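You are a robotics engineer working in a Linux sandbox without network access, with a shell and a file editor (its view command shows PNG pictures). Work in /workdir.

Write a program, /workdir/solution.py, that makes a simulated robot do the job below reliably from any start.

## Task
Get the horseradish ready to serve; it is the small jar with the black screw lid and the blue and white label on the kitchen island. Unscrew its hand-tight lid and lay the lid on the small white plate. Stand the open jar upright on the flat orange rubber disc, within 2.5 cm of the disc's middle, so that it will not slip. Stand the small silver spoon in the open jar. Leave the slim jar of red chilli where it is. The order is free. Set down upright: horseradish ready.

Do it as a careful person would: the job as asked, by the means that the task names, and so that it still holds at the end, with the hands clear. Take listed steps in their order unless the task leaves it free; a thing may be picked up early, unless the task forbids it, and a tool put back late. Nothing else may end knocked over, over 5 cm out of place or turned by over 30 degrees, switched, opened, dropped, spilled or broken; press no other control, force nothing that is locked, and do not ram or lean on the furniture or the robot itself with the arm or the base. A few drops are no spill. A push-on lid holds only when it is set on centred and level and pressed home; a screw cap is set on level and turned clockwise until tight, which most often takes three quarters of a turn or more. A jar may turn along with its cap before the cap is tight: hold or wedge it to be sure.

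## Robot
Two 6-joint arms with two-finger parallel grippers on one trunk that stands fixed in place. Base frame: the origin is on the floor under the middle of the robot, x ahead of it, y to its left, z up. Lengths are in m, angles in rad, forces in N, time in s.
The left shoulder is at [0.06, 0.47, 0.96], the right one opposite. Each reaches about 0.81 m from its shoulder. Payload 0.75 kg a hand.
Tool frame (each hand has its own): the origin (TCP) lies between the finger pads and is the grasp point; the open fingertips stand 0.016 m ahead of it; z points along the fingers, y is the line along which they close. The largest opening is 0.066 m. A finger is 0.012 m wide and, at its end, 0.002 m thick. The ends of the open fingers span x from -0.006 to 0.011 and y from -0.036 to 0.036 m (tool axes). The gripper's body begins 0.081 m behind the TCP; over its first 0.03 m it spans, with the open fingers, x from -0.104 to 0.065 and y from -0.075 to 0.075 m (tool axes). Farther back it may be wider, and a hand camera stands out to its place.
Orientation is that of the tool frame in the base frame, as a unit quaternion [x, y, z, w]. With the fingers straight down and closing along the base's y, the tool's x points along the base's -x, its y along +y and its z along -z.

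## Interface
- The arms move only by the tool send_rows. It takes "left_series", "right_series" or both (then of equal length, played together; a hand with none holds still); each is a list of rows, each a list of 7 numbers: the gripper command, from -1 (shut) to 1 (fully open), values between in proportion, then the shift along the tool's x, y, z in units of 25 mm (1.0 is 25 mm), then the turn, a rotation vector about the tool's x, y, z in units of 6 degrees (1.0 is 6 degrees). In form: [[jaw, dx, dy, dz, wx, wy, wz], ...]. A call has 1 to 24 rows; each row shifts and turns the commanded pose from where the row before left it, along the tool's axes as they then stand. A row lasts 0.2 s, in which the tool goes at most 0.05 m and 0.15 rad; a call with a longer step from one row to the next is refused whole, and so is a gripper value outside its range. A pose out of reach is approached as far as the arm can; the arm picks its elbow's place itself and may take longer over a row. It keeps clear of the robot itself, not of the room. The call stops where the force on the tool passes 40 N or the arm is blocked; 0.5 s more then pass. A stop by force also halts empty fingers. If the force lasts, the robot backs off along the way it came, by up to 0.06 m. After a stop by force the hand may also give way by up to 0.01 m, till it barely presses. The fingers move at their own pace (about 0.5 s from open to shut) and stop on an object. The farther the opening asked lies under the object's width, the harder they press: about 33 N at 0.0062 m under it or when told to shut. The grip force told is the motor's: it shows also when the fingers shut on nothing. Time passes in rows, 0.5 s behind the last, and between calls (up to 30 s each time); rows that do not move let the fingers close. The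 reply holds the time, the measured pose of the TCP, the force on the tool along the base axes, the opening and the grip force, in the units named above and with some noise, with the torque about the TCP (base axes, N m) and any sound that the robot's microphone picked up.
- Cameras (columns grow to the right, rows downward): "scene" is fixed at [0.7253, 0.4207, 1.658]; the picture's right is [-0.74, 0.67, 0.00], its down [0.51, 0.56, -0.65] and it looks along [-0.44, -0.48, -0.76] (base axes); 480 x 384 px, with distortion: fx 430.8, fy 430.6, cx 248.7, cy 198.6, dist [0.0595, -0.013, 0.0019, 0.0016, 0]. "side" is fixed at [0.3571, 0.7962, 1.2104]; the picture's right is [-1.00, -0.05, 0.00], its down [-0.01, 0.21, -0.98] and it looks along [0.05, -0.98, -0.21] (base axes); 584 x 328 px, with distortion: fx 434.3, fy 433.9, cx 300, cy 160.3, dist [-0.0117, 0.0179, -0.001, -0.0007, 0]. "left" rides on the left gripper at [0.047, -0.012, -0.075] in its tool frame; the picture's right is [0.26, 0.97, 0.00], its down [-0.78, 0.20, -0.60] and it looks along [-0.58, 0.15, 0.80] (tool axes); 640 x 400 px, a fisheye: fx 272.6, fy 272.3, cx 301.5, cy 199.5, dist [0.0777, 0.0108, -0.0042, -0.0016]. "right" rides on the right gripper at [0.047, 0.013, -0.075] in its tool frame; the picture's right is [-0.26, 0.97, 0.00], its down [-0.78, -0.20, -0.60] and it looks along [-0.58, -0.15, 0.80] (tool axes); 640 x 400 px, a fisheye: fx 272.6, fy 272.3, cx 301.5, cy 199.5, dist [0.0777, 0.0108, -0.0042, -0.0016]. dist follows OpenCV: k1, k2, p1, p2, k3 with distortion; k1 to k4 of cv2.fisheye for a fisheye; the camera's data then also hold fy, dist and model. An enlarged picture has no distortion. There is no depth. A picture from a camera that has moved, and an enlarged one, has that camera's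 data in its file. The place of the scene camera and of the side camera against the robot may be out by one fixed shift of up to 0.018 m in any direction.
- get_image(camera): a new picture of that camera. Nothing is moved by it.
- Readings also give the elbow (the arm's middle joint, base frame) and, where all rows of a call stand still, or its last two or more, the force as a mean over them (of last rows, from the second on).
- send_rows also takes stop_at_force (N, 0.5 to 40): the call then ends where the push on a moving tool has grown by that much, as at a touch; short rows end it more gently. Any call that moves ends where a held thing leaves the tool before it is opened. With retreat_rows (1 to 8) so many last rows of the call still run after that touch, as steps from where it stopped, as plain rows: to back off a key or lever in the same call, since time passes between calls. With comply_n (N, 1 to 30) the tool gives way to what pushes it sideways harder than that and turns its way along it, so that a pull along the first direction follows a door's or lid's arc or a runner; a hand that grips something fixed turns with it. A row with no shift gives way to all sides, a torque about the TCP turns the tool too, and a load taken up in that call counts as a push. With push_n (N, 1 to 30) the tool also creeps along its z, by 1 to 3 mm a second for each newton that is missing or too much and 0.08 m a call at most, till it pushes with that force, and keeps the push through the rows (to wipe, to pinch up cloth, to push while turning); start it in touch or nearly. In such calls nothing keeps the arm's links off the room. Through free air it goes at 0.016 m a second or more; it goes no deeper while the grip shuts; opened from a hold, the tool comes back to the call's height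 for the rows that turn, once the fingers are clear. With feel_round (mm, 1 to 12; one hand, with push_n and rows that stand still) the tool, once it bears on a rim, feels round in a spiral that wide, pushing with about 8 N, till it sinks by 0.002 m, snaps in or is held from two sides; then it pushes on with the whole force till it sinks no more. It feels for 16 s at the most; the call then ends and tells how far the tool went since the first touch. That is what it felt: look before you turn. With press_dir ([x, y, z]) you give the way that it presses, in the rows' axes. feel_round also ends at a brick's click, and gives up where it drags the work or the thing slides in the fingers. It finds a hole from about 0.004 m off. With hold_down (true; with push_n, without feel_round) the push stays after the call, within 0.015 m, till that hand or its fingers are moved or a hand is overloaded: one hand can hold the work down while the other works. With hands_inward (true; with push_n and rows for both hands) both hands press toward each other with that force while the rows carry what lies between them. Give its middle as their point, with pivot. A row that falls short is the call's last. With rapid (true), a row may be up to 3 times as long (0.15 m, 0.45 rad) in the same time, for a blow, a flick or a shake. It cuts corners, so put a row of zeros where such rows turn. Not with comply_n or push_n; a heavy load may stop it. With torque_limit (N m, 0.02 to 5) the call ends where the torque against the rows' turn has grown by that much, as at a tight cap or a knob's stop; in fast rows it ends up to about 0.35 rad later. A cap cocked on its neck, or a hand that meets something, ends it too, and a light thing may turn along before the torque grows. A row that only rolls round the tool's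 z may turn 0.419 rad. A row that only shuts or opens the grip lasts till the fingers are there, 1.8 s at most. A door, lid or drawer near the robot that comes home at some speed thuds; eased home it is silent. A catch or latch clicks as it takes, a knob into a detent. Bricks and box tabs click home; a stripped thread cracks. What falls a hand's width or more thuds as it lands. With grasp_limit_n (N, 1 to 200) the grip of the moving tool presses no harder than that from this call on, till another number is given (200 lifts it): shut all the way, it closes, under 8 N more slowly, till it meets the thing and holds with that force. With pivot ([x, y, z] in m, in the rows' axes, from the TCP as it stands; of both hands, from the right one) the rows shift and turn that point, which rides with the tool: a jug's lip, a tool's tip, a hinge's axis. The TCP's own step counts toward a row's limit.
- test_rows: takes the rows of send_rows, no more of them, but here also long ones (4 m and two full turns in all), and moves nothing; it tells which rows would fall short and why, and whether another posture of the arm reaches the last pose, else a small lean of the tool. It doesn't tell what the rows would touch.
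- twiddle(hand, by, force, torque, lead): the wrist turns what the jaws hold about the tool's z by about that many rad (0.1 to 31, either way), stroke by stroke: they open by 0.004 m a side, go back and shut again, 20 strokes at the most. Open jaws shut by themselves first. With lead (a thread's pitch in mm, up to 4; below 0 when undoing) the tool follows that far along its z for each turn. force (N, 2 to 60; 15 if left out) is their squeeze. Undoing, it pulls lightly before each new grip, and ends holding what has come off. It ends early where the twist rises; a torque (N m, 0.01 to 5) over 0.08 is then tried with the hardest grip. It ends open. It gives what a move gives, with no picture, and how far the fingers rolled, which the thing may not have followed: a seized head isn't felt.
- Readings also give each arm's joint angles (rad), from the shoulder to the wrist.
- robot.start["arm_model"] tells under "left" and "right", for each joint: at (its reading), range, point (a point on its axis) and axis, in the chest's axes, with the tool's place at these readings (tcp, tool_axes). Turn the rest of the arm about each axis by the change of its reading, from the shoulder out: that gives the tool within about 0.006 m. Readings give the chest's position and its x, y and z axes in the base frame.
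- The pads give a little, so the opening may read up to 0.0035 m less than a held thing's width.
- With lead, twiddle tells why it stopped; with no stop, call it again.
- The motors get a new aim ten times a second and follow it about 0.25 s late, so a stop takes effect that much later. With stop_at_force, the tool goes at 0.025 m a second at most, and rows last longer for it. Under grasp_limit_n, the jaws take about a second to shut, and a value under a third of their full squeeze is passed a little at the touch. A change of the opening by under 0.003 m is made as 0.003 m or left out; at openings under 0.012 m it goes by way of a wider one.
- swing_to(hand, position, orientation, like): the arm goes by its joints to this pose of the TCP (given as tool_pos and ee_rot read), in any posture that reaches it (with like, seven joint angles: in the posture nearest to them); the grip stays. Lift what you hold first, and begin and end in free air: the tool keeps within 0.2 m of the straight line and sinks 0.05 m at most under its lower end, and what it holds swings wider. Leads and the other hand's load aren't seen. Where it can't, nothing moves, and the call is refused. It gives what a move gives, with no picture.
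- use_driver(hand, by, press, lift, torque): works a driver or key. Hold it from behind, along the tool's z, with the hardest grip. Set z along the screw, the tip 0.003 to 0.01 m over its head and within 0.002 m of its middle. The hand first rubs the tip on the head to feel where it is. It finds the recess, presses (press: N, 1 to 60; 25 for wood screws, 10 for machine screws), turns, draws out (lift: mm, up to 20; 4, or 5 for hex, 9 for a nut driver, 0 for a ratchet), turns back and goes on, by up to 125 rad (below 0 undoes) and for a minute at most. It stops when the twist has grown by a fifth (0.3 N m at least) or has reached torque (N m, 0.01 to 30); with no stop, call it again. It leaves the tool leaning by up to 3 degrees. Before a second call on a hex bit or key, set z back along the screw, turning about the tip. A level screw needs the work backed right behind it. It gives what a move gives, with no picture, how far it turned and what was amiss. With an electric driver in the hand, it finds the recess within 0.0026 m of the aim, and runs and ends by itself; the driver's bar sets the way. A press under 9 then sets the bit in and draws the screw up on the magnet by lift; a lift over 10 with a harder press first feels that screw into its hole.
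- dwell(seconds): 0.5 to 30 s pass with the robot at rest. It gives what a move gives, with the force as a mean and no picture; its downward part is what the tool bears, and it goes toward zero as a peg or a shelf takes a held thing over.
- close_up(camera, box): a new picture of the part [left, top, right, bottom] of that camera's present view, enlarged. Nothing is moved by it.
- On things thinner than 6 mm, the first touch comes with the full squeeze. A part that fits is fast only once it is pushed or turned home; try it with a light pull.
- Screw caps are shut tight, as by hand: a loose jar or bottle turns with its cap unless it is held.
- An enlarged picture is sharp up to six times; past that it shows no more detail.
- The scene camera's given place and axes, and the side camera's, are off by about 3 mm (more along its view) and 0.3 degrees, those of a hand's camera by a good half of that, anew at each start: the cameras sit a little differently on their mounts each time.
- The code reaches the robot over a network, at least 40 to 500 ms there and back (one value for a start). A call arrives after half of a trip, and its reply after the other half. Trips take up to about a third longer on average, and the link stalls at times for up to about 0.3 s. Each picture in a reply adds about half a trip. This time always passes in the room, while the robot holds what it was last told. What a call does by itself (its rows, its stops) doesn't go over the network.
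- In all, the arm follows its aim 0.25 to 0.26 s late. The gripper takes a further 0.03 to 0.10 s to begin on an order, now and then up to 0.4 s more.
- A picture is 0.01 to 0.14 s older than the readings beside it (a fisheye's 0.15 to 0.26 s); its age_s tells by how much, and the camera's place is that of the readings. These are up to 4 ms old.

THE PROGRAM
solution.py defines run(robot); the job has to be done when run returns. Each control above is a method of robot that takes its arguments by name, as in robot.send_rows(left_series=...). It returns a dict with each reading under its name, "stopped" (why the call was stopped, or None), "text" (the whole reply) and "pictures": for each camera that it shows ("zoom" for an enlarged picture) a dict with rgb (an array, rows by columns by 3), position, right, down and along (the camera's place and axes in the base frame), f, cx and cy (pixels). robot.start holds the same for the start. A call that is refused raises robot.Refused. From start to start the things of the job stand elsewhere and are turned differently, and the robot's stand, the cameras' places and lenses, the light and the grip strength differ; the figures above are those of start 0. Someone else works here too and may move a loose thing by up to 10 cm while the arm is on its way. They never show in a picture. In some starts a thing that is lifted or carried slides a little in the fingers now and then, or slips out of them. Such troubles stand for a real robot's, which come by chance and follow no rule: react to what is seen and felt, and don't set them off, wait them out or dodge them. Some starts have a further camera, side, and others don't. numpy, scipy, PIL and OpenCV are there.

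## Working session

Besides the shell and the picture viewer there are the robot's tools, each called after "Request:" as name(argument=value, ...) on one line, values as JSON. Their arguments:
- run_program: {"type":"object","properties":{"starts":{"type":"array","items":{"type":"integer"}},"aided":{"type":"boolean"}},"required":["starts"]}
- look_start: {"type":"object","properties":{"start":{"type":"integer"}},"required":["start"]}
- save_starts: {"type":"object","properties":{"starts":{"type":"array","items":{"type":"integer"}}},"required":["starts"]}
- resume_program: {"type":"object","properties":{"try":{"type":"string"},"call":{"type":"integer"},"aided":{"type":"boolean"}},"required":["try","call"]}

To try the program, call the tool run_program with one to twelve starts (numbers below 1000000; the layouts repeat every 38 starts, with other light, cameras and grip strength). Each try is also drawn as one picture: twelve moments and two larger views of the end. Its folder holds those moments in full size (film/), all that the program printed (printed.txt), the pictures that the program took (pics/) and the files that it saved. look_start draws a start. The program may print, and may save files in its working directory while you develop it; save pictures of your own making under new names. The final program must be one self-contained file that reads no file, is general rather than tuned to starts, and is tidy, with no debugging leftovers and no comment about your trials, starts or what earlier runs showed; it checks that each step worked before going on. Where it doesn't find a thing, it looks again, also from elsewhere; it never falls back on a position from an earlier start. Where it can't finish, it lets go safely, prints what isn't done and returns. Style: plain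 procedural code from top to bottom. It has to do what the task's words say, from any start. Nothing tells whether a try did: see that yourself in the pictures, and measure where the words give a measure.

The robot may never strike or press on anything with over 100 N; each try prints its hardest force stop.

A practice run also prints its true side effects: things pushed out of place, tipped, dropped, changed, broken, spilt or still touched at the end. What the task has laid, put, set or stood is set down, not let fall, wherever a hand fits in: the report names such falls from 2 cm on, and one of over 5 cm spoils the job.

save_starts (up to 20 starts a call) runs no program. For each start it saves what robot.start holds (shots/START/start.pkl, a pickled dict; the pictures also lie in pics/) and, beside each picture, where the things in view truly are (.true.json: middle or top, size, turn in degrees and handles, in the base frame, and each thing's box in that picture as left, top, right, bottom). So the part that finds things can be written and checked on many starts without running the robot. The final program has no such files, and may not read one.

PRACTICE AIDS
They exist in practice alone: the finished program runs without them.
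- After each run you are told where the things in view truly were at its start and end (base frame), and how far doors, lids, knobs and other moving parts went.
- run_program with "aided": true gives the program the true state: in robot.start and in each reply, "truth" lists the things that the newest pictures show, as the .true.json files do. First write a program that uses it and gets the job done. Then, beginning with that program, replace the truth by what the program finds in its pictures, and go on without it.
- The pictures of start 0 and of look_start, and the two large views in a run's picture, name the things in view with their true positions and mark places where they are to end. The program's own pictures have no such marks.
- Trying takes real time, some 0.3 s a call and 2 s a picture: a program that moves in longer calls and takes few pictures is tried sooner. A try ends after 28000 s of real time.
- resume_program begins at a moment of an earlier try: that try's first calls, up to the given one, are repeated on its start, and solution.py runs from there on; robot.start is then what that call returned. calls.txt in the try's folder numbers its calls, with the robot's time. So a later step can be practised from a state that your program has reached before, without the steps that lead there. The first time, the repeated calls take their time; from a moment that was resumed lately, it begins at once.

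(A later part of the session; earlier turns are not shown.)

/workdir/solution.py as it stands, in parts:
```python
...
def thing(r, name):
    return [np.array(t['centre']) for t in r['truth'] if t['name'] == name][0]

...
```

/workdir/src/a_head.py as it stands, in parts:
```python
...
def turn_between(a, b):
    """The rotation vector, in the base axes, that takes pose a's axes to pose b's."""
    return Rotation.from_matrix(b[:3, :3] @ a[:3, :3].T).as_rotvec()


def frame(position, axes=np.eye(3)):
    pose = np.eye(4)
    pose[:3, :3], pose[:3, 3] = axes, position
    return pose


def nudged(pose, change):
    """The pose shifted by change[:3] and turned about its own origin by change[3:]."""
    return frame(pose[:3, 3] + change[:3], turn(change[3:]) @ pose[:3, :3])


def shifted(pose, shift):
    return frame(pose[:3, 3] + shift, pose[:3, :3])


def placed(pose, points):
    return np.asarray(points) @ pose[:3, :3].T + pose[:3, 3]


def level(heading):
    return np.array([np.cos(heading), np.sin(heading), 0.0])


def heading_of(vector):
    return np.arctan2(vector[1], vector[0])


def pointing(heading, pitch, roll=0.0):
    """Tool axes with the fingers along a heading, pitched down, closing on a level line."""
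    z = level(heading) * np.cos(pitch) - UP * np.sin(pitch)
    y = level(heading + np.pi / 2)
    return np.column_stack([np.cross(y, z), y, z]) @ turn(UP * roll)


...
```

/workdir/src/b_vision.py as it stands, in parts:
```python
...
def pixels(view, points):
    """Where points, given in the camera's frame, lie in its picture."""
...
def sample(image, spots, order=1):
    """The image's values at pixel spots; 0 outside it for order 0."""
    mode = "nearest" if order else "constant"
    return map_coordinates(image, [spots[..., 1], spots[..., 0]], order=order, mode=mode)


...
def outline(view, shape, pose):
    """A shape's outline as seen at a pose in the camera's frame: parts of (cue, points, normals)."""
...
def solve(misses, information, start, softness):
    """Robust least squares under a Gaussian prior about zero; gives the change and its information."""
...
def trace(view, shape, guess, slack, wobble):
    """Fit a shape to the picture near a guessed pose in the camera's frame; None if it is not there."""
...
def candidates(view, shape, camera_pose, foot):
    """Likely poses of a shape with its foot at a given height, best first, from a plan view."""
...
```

```bash
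cd /workdir; cat > src/c_filter.py <<'E'
# ---------------------------------------------------------------- what is where

def reading(s, hand):
    """The tool's pose as the motors tell it."""
    return frame(s["reply"][hand + "_tool_pos"], Rotation.from_quat(s["reply"][hand + "_ee_rot"]).as_matrix())


def opening(s, hand):
    return s["reply"][hand + "_opening"]


def where(s, name, poses=None):
    """The true pose of a hand or a thing in the base frame."""
    poses = poses or s["pose"]
    if name in HANDS:
        return reading(s, name) @ poses[name]
    holder = s["holder"].get(name)
    return where(s, holder, poses) @ poses[name] if holder else poses[name]


def spot(s, name):
    return where(s, name)[:3, 3]


def camera_pose(s, view, poses=None):
    camera = view["camera"]
    mount = reading(s, camera) if camera in HANDS else frame(view["position"])
    return mount @ (poses or s["pose"])[camera] @ np.linalg.inv(mount) @ view["pose"]


def changed(s, change):
    return {name: nudged(pose, change[SLOT[name]]) if change[SLOT[name]].any() else pose
            for name, pose in s["pose"].items()}


def doubt(s, name, spread):
    """Widen the uncertainty of a pose by so much along and about each axis."""
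    s["cov"][SLOT[name], SLOT[name]] += np.diag(np.square(spread))


def assume(s, name, pose, spread, holder=None):
    """Start afresh with a pose, in the base frame or in that of the hand that holds the thing."""
    s["pose"][name], s["holder"][name] = pose, holder
    s["cov"][SLOT[name], :] = s["cov"][:, SLOT[name]] = 0
    doubt(s, name, spread)


def resting(name, spread):
    """The uncertainty of a thing that lies level somewhere within spread."""
    return [spread, spread, 0.002 if name == "lid" else 0.0004, 0.003, 0.003, 8 * spread if name == "spoon" else 0.001]


def shape_of(s, name):
    return name if name != "jar" else "open jar" if s["open"] else "shut jar"


def believable(shape, fit):
    """Whether enough of a fitted outline lies on edges, and the colour inside it is the thing's."""
    if fit is None or fit["seen"] < 0.45 or fit["quality"] < 0.55:
        return False
    red, green, blue = fit["colour"]
    if shape == "disc":
        return red > 70 and green < 0.72 * red and blue < 0.95 * green
    if shape in ("plate", "spoon"):
        return red > 90 and green > 0.78 * red and blue > 0.7 * red
    return shape == "open jar" or (red < 140 and blue > 0.8 * red - 8)


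def follow(s, view, name):
    """Fit a thing near where it is expected."""
    def seen_at(change):
        poses = changed(s, change)
        return np.linalg.inv(camera_pose(s, view, poses)) @ where(s, name, poses)

    guess = seen_at(np.zeros(len(s["cov"])))
    spots = pixels(view, placed(guess, outline(view, shape_of(s, name), guess)[0][1]))
    if guess[2, 3] < 0.01 or sample(view["usable"], spots, 0).mean() < 0.35:
        return None
    slope = np.stack([seen_at(1e-4 * unit)[:3, 3] - guess[:3, 3] for unit in np.eye(len(s["cov"]))], 1) / 1e-4
    spread = np.sqrt(np.linalg.eigvalsh(slope @ s["cov"] @ slope.T)[-1])
    wobble = np.sqrt(max(np.diag(s["cov"])[SLOT[body]][3:5].max() for body in (view["camera"], name)))
    fit = trace(view, shape_of(s, name), guess, np.clip(3 * spread, 0.005, 0.04), np.clip(1.5 * wobble, DEG, 8 * DEG))
    return fit if believable(shape_of(s, name), fit) else None


def seek(s, view, name):
    """Search the whole work area for a thing, and start afresh with it if it is there."""
    shape, camera = shape_of(s, name), camera_pose(s, view)
    wobble = np.sqrt(np.diag(s["cov"])[SLOT[view["camera"]]][3:].max())
    for pose in candidates(view, shape, camera, TABLE):
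        fit = trace(view, shape, np.linalg.inv(camera) @ pose, 0.015, max(1.5 * wobble, DEG))
        if believable(shape, fit):
            assume(s, name, pose, resting(name, 0.05))
            return fit
    return None


def look(s, camera, *wanted):
    """Take a picture and update all that it shows; tells whether the wanted things were found."""
    view = make_view(s, camera, s["robot"].get_image(camera=camera)["pictures"][camera])
    for hand in HANDS:
        posture = joints_now(s, hand)
        travel = min(np.abs(posture - s["posture"][hand]).max(), 1.0)
        doubt(s, hand, np.repeat([0.0002 + 0.003 * travel, (0.1 + 1.3 * travel) * DEG], 3))
        s["posture"][hand] = posture
    fits = {}
    for name in ("plate", "disc", "jar", "lid", "spoon"):
        fit = follow(s, view, name) if name in s["pose"] else None
        if fit is None and name in wanted and not s["holder"].get(name):
            fit = seek(s, view, name)
        if fit is not None:
            fits[name] = fit

    def misses(trial):
        poses = changed(s, trial)
        to_camera = np.linalg.inv(camera_pose(s, view, poses))
        return np.concatenate([
            np.sum((pixels(view, placed(to_camera @ where(s, name, poses), fit["points"])) - fit["spots"])
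                   * fit["normals"], 1) for name, fit in fits.items()]) / 1.5

    if fits:
        information = np.linalg.inv(s["cov"])
        change, _ = solve(misses, information, np.zeros(len(information)), 5.0)
        change, gained = solve(misses, information, change, 0.6)
        s["pose"], s["cov"] = changed(s, change), np.linalg.inv(information + gained)
    return all(name in fits for name in wanted)


E
cat > src/d_motion.py <<'E'
# ---------------------------------------------------------------- the arms

def arm_of(start, hand):
    """Link lengths and joint ranges from the robot's own model."""
    model = start["arm_model"][hand]
    shoulder, elbow, wrist = (np.array(model["point"][k]) for k in (1, 3, 5))
    upper, lower = np.linalg.norm(elbow - shoulder), np.linalg.norm(wrist - elbow)
    return {
        "side": 1 if hand == "left" else -1, "shoulder": shoulder + start["chest position"],
        "upper": upper, "lower": lower, "hand": np.linalg.norm(model["tcp"] - wrist),
        "crank": model["at"][3] - np.arccos((elbow - shoulder) @ (wrist - elbow) / (upper * lower)),
        "range": np.delete(model["range"], 2, 0),
        # How far a joint's aim must lead it against friction, going down and going up.
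        "lead": np.array([[-0.003, 0.003], [-0.025, 0.009], [-0.010, 0.005], [0, 0], [-0.006, 0.003], [0, 0]]),
    }


def forward(arm, joints):
    heading, rise, bend = -arm["side"] * joints[0], np.pi / 2 - arm["crank"] - joints[1], joints[2] - arm["crank"]
    forearm = pointing(heading, bend - rise)
    axes = forearm @ Rotation.from_euler("ZYZ", joints[3:] * [-arm["side"], 1, -arm["side"]]).as_matrix()
    return frame(arm["shoulder"] + arm["upper"] * pointing(heading, -rise)[:, 2] + arm["lower"] * forearm[:, 2]
                 + arm["hand"] * axes[:, 2], axes)


def inverse(arm, pose, near=None):
    """Joint angles for a pose, nearest to given ones; an arm that falls short comes out straight."""
    wrist = pose[:3, 3] - arm["hand"] * pose[:3, 2] - arm["shoulder"]
    upper, lower = arm["upper"], arm["lower"]
    bend = np.arccos(np.clip((wrist @ wrist - upper ** 2 - lower ** 2) / (2 * upper * lower), -1, 1))
    rise = np.arctan2(wrist[2], np.hypot(*wrist[:2])) + np.arctan2(lower * np.sin(bend), upper + lower * np.cos(bend))
    rest = pointing(heading_of(wrist), bend - rise).T @ pose[:3, :3]
    angles = np.array([-arm["side"] * np.arctan2(rest[1, 2], rest[0, 2]), np.arccos(np.clip(rest[2, 2], -1, 1)),
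                       -arm["side"] * np.arctan2(rest[2, 1], -rest[2, 0])])
    if near is not None:
        options = [near[3:] + (option - near[3:] + np.pi) % (2 * np.pi) - np.pi
                   for option in (angles, angles * [1, -1, 1] + [np.pi, 0, np.pi])]
        angles = min(options, key=lambda option: np.abs(option - near[3:]).sum())
    return np.r_[-arm["side"] * heading_of(wrist), np.pi / 2 - arm["crank"] - rise, bend + arm["crank"], angles]


def joints_now(s, hand):
    return inverse(s["arm"][hand], reading(s, hand), np.delete(s["reply"][hand + "_joint angles"], 2))


def room(arm, joints):
    """How far (rad) the joints are from their ends and from a stretched elbow."""
    return min((joints - arm["range"][:, 0]).min(), (arm["range"][:, 1] - joints).min(), joints[2] - arm["crank"] - 0.2)


def ease(s, hand, poses):
    """The least room that the joints have at any of these true poses, a straight wrist counting as none."""
    arm, unbiased = s["arm"][hand], np.linalg.inv(s["pose"][hand])
    postures = [inverse(arm, pose @ unbiased) for pose in poses]
    return min(min(room(arm, joints), joints[4] - 0.1) for joints in postures)


def send(s, hand, aims):
    """Play commanded poses as rows; tells whether they all ran."""
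    rows = []
    for aim in aims:
        last = s["aim"][hand]
        change = np.r_[aim[:3, 3] - last[:3, 3], turn_between(last, aim)]
        count = int(max(np.linalg.norm(change[:3]) / 0.045, np.linalg.norm(change[3:]) / 0.14)) + 1
        for k in range(count):
            axes = nudged(last, change * k / count)[:3, :3]
            rows.append([s["jaw"][hand], *(axes.T @ change[:3] / count / 0.025), *(axes.T @ change[3:] / count / (6 * DEG))])
        s["aim"][hand] = aim
    for first in range(0, len(rows), 24):
        s["reply"] = s["robot"].send_rows(**{hand + "_series": np.array(rows[first:first + 24]).tolist()})
        if s["reply"]["stopped"] or "as far as the arm can" in s["reply"]["text"]:
            s["aim"][hand] = forward(s["arm"][hand], joints_now(s, hand) + s["arm"][hand]["lead"].mean(1))
            return False
    return True


def move(s, hand, *goals, step=0.015, free=True):
    """Go straight through true poses, each joint's aim leading it by its friction.

    A move through free air also learns these leads. Tells whether the move ran to its end.
    """
    arm, pose, joints = s["arm"][hand], reading(s, hand), joints_now(s, hand)
    lead = inverse(arm, s["aim"][hand], joints) - joints
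    anchor, way, aims = joints, np.full(6, -1), []
    for goal in goals:
        goal = goal @ np.linalg.inv(s["pose"][hand])
        change = np.r_[goal[:3, 3] - pose[:3, 3], turn_between(pose, goal)]
        count = int(max(np.linalg.norm(change[:3]) / step, np.linalg.norm(change[3:]) / (6 * step))) + 1
        for k in range(1, count + 1):
            ahead = inverse(arm, nudged(pose, change * k / count), joints)
            moving = np.abs(ahead - anchor) > 0.0008
            way, anchor = np.where(moving, ahead > anchor, way), np.where(moving, ahead, anchor)
            lead = np.where(moving, arm["lead"][np.arange(6), way], lead)
            if not aims:
                aims.append(joints + lead)
            aims.append(ahead + lead)
            joints = ahead
        pose = goal
    floor = arm["range"][:, 0] + [0, 0, arm["crank"] + 0.05, 0, 0, 0] + 0.01
    if not send(s, hand, [forward(arm, np.clip(aim, floor, arm["range"][:, 1] - 0.01)) for aim in aims]):
        return False
    if free:
        short = np.clip(joints - joints_now(s, hand), -0.012, 0.012)
        for joint in (0, 1, 2, 4):
            if way[joint] >= 0:
                arm["lead"][joint] += short[joint] * np.where([0, 1] == way[joint], 0.8, 0.25)
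    return True


def settle(s, hand, goal, within=0.001, step=0.015):
    """Move to a true pose in free air and correct what friction leaves."""
    for attempt in range(6):
        now = where(s, hand)
        if np.linalg.norm(turn_between(now, goal)) < 0.8 * DEG:
            if np.linalg.norm(now[:3, 3] - goal[:3, 3]) < within:
                break
            if attempt:
                goal = frame(goal[:3, 3], now[:3, :3])
        if not move(s, hand, goal, step=step):
            return False
    return True


def swing(s, hand, goal):
    """Go by the joints to a true pose well above the things."""
    aim = goal @ np.linalg.inv(s["pose"][hand])
    s["reply"] = s["robot"].swing_to(hand=hand, position=aim[:3, 3].tolist(),
                                     orientation=Rotation.from_matrix(aim[:3, :3]).as_quat().tolist(),
                                     like=np.insert(inverse(s["arm"][hand], aim), 2, 0).tolist())
    s["aim"][hand] = aim
    return not s["reply"]["stopped"]


def set_jaws(s, hand, width):
    s["jaw"][hand] = float(np.clip(2 * width / FULL_OPENING - 1, -1, 1))
    send(s, hand, [s["aim"][hand]])
    return opening(s, hand)


E
cat > src/e_task.py <<'E'
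# ---------------------------------------------------------------- the job

def jar_grasp(foot, heading, back=0.0, up=0.0):
    axes = pointing(heading, 24 * DEG)
    return frame(foot + UP * (0.038 + up) - 0.006 * axes[:, 2] - back * level(heading), axes)


def lid_grasp(foot, heading, up=0.0):
    axes = pointing(heading, 65 * DEG)
    return frame(foot + UP * (0.007 + up) - 0.009 * axes[:, 2], axes)


def plan_headings(s, foot):
    best = (-np.inf,)
    for left in np.arange(-130, -45, 5) * DEG:
        left_ease = ease(s, "left", [jar_grasp(foot, left), jar_grasp(foot, left, 0.09, 0.05)])
        for skew in (0, 10, 20):
            span = left + np.pi + (np.array([-28, 28]) - skew) * DEG
            right_ease = ease(s, "right", [lid_grasp(foot + UP * LID_SEAT, h, up) for h in span for up in (0, 0.025)])
            best = max(best, (min(left_ease, right_ease, 0.3) - 0.004 * skew - 0.02 * abs(left + 90 * DEG), left, tuple(span)))
    return best


def run(robot):
    s = {"robot": robot, "reply": robot.start, "open": False, "pose": {}, "holder": {},
         "cov": np.eye(6 * len(BODIES)) * 1e-6, "jaw": {hand: 1.0 for hand in HANDS},
         "arm": {hand: arm_of(robot.start, hand) for hand in HANDS}}
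    s["aim"] = {hand: reading(s, hand) for hand in HANDS}
    s["posture"] = {hand: joints_now(s, hand) for hand in HANDS}
    for hand in HANDS:
        assume(s, hand, np.eye(4), np.repeat([0.004, 2.5 * DEG], 3))
    assume(s, "scene", np.eye(4), np.repeat([0.008, 0.3 * DEG], 3))
    look(s, "scene", "plate", "disc", "spoon")
    swing(s, "right", frame([0.40, -0.22, 1.13], pointing(45 * DEG, 62 * DEG)))
    look(s, "right", "jar", "plate")
    swing(s, "left", frame([0.42, 0.17, 1.10], pointing(-70 * DEG, 60 * DEG)))
    look(s, "left", "disc")
    score, left, span = plan_headings(s, spot(s, "jar"))
    print("plan", score, left / DEG, np.array(span) / DEG)
    move(s, "right", lid_grasp(spot(s, "jar") + UP * LID_SEAT - 0.04 * level(span[0]), span[0], 0.06), step=0.03)
    look(s, "right", "jar")
    move(s, "left", jar_grasp(spot(s, "jar"), left, 0.10, 0.06), step=0.03)
    look(s, "left", "jar")
    for back, up, within in ((0.055, 0.015, 0.003), (0.025, 0.0, 0.001), (0, 0, 0.001)):
        settle(s, "left", jar_grasp(spot(s, "jar"), left, back, up), within)
        look(s, "left", "jar")
    print("left grip", set_jaws(s, "left", 0), s["reply"]["left_gripper_force"])
    doubt(s, "jar", resting("jar", 0.002))
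    look(s, "left", "jar")
    for up, within in ((0.025, 0.002), (0, 0.001)):
        settle(s, "right", lid_grasp(spot(s, "jar") + UP * LID_SEAT, span[0], up), within)
        look(s, "right", "jar")
    look(s, "scene")
    for stroke in range(9):
        foot = spot(s, "jar") + UP * LID_SEAT
        print("right grip", set_jaws(s, "right", 0), s["reply"]["right_gripper_force"])
        move(s, "right", *[lid_grasp(foot, h) for h in np.linspace(*span, 12)[1:]], free=False)
        z0 = spot(s, "right")[2], spot(s, "left")[2]
        move(s, "right", shifted(where(s, "right"), UP * 0.008), free=False)
        print("RISE", (spot(s, "right")[2] - z0[0]) * 1000, (spot(s, "left")[2] - z0[1]) * 1000)
        look(s, "left", "jar")
        if spot(s, "right")[2] - z0[0] - (spot(s, "left")[2] - z0[1]) > 0.005:
            break
        move(s, "right", shifted(where(s, "right"), UP * (z0[0] - spot(s, "right")[2] - 0.001)), free=False)
        set_jaws(s, "right", 0.064)
        move(s, "right", *[lid_grasp(foot, h) for h in np.linspace(*span[::-1], 12)[1:]])
        look(s, "right", "jar")
        settle(s, "right", lid_grasp(spot(s, "jar") + UP * LID_SEAT, span[0]), 0.0015)
    move(s, "right", shifted(where(s, "right"), UP * 0.02), free=False)
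    look(s, "left")
    look(s, "right")
    look(s, "scene")
E
rm src/d_read.py
cat > dev/hook.py <<'E'


# ======== development hook ========
import pickle as _pk, copy as _cp, time as _tm, traceback as _tb
np.set_printoptions(precision=1, suppress=True, linewidth=200)
_LOG = []
_f = lambda v: '[' + ' '.join('%.1f' % x for x in v) + ']'
def _wrap():
    g = globals()
    look0, trace0, send0, settle0, run0, view0, bel0 = g['look'], g['trace'], g['send'], g['settle'], g['run'], g['make_view'], g['believable']
    cur = {}
    def make_view(s, camera, picture):
        cur['pic'] = picture
        return view0(s, camera, picture)
    def believable(shape, fit, *a):
        ok = bel0(shape, fit, *a)
        if 'fits' in cur: cur['fits'].append((shape, ok, fit))
        return ok
    def look(s, camera, *wanted, **kw):
        snap = _cp.deepcopy({k: v for k, v in s.items() if k not in ('robot', 'reply')})
        snap['reply'] = {k: v for k, v in s['reply'].items() if k != 'pictures'}
        cur['fits'] = []; t = _tm.process_time()
        out = look0(s, camera, *wanted, **kw)
        _LOG.append(dict(s=snap, camera=camera, wanted=wanted, kw=kw, pic=cur['pic'], fits=cur['fits'], after=_cp.deepcopy(s['pose'])))
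        b = s['pose'][camera]
        txt = ' '.join('%s%s%.2f/%.1f' % (n[:6], '+' if ok else '-', f['quality'], f['seen']) if f else n + ' none' for n, ok, f in cur['fits'])
        pos = ' '.join(n + _f(spot(s, n) * 1000) for n in (wanted or [k for k in ('jar',) if k in s['pose']]) if n in s['pose'])
        print('L%d t%.0f %s %s | %s | bias %s %s | %s' % (len(_LOG) - 1, s['reply']['time_s'], camera, out, txt, _f(b[:3, 3] * 1000), _f(Rotation.from_matrix(b[:3, :3]).as_rotvec() / DEG), pos))
        return out
    def send(s, hand, aims, **kw):
        ok = send0(s, hand, aims, **kw)
        r = s['reply']; cur['n'] = cur.get('n', 0) + 1
        ends = ('_pos', '_rot', 'force', 'torque', 'opening', 'angles', 'elbow', 'axes', 'position', 'text', 'truth', 'pictures', 'time_s', 'z of')
        for k, v in r.items():
            if v and not k.endswith(ends): print('   >> t%.0f' % r['time_s'], k, ':', v)
        if VERBOSE: print('   send', hand, len(aims), 'at', _f(spot(s, hand) * 1000), 'F', r[hand + '_force'], 'T', r[hand + '_torque'], 'op', r[hand + '_opening'])
        return ok
    def settle(s, hand, goal, *a, **kw):
        n = cur.get('n', 0); ok = settle0(s, hand, goal, *a, **kw)
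        now = where(s, hand)
        print('   settle', hand, ok, 'calls', cur.get('n', 0) - n, 'err', _f((now[:3, 3] - goal[:3, 3]) * 1000), _f(turn_between(goal, now) / DEG))
        return ok
    def run(robot):
        try:
            run0(robot)
        except Exception:
            _tb.print_exc()
            print(_tb.format_exc())
        finally:
            _pk.dump(_LOG, open('log.pkl', 'wb'))
    g.update(look=look, send=send, settle=settle, run=run, make_view=make_view, believable=believable)
_wrap()
E
cat > dev/build.sh <<'E'
#!/bin/bash
# usage: build.sh [final|quiet|verbose]
cd /workdir
cat src/*.py > dev/clean.py
if [ "$1" = final ]; then cp dev/clean.py solution.py
else { cat dev/clean.py; echo; [ "$1" = verbose ] && echo "VERBOSE = True" || echo "VERBOSE = False"; cat dev/hook.py; } > solution.py; fi
python3 -m py_compile solution.py && rm -rf __pycache__
E
chmod +x dev/build.sh; dev/build.sh verbose
```

```text
(no output)
```

Request:
run_program(starts=[0])

```text
start 0: the program ran to its end; ended at 203 s after 134 calls; force stops 0; side effects: mustard jar is still touched; picture: runs/006_start0/film.png
truly, at the start (base frame, m): horseradish jar middle [0.42, -0.1, 0.943], turned -180.0 degrees; rubber jar ring middle [0.572, -0.035, 0.901], turned -29.0 degrees; coffee spoon middle [0.47, 0.19, 0.903], turned -90.0 degrees; mustard jar top [0.42, -0.1, 0.904], turned -180.0 degrees; lid middle [0.42, -0.1, 0.983], turned 180.0 degrees; small plate middle [0.49, -0.24, 0.911], turned -180.0 degrees
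truly, at the end (base frame, m): horseradish jar middle [0.419, -0.075, 0.952], turned -129.0 degrees; rubber jar ring middle [0.572, -0.035, 0.901], turned -29.0 degrees; coffee spoon middle [0.47, 0.19, 0.903], turned -90.0 degrees; mustard jar top [0.421, -0.07, 0.913], turned -129.0 degrees; lid middle [0.421, -0.084, 0.997], turned -90.0 degrees; small plate middle [0.49, -0.24, 0.911], turned -180.0 degrees; herb jar middle [0.7, 0.1, 0.942], turned -180.0 degrees
truly, parts that move: right stool seat slides from 0 (shut) to 140 (open) mm: 135 at the start, 135 to 135 on the way, 135 at the end
 12 at [414.6 -108.9 994.1] F [12.1, 6.2, 5.2] T [-0.22, 0.52, 0.27] op 0.0638
L27 t172 right False | disc none shut j-0.22/1.0 shut j-0.37/0.8 shut j-0.38/1.0 shut j-0.38/1.0 spoon none | bias [7.5 3.2 -5.6] [0.8 -1.5 3.9] | jar[415.7 -105.4 901.1]
   send right 2 at [414.5 -108.6 994.3] F [11.5, 7.7, 6.3] T [-0.37, 0.32, 0.27] op 0.0635
   send right 2 at [413.7 -109.5 992.8] F [-4.2, -3.8, 7.9] T [0.4, 0.01, 0.14] op 0.0638
   settle right True calls 2 err [-0.2 -0.7 0.5] [-0.1 0.0 0.2]
   send right 1 at [411.6 -107.1 990.4] F [1.1, 2.0, 10.7] T [0.08, 0.83, 0.08] op 0.0483
right grip 0.0483 33.0
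   send right 13 at [425.1 -113.2 991.5] F [-10.1, -10.8, -0.2] T [0.37, -0.52, -0.4] op 0.0429
   send right 2 at [425.8 -113.6 994.4] F [-6.0, -6.7, -12.2] T [0.36, -0.39, -0.23] op 0.0426
RISE 2.8094267497885683 3.0975662574317386
L28 t184 left False | plate none shut jar none shut j-0.41/0.7 | bias [3.2 -1.6 1.7] [-1.0 0.1 -0.9] | jar[415.7 -105.4 901.1]
   send right 2 at [428.3 -111.8 991.8] F [2.6, -2.8, 9.6] T [-0.1, 0.04, 0.07] op 0.0414
   send right 1 at [426.2 -111.0 991.0] F [-2.2, -4.7, 8.7] T [-0.08, -0.14, -0.01] op 0.0642
   send right 12 at [413.6 -110.0 992.0] F [10.2, 5.6, 6.4] T [-0.23, 0.54, 0.3] op 0.0642
L29 t191 right False | disc none shut j-0.34/1.0 shut j-0.30/1.0 shut j-0.30/1.0 shut j-0.32/0.6 spoon none | bias [7.5 3.2 -5.6] [0.8 -1.5 3.9] | jar[415.7 -105.4 901.1]
   send right 2 at [413.4 -109.9 991.4] F [-12.2, -16.7, 0.6] T [0.43, -0.07, 0.21] op 0.0642
   send right 2 at [416.9 -109.2 991.9] F [-6.0, -6.2, 4.5] T [-0.36, 0.4, 0.26] op 0.0646
   send right 2 at [415.8 -109.9 991.7] F [13.4, 6.0, 5.3] T [-0.2, 0.52, 0.19] op 0.0642
   send right 2 at [415.3 -109.9 991.6] F [14.6, 5.6, 4.7] T [-0.21, 0.54, 0.21] op 0.0642
   send right 2 at [414.8 -110.1 992.0] F [6.3, -1.2, -0.2] T [0.38, -0.15, 0.13] op 0.0642
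   send right 2 at [414.2 -110.2 992.5] F [1.8, -4.6, -2.8] T [0.35, -0.12, 0.03] op 0.0642
   settle right True calls 6 err [0.3 -1.4 0.2] [-1.2 -1.6 1.3]
   send right 3 at [409.3 -106.8 1005.1] F [0.3, 0.1, -7.4] T [0.21, -0.39, 0.01] op 0.0646
L30 t201 left True | plate none shut jar none | bias [3.2 -1.6 1.7] [-1.0 0.1 -0.9] | jar[415.7 -105.4 901.1]
L31 t201 right True | disc none shut j-0.40/1.0 spoon none | bias [7.5 3.2 -5.6] [0.8 -1.5 3.9] | jar[415.7 -105.4 901.1]
L32 t201 scene True | plate+0.60/1.0 disc+1.00/1.0 shut j-0.40/1.0 spoon+0.56/1.0 | bias [4.1 16.6 -0.2] [-0.2 -0.1 0.1] | jar[415.6 -105.6 901.2]
```

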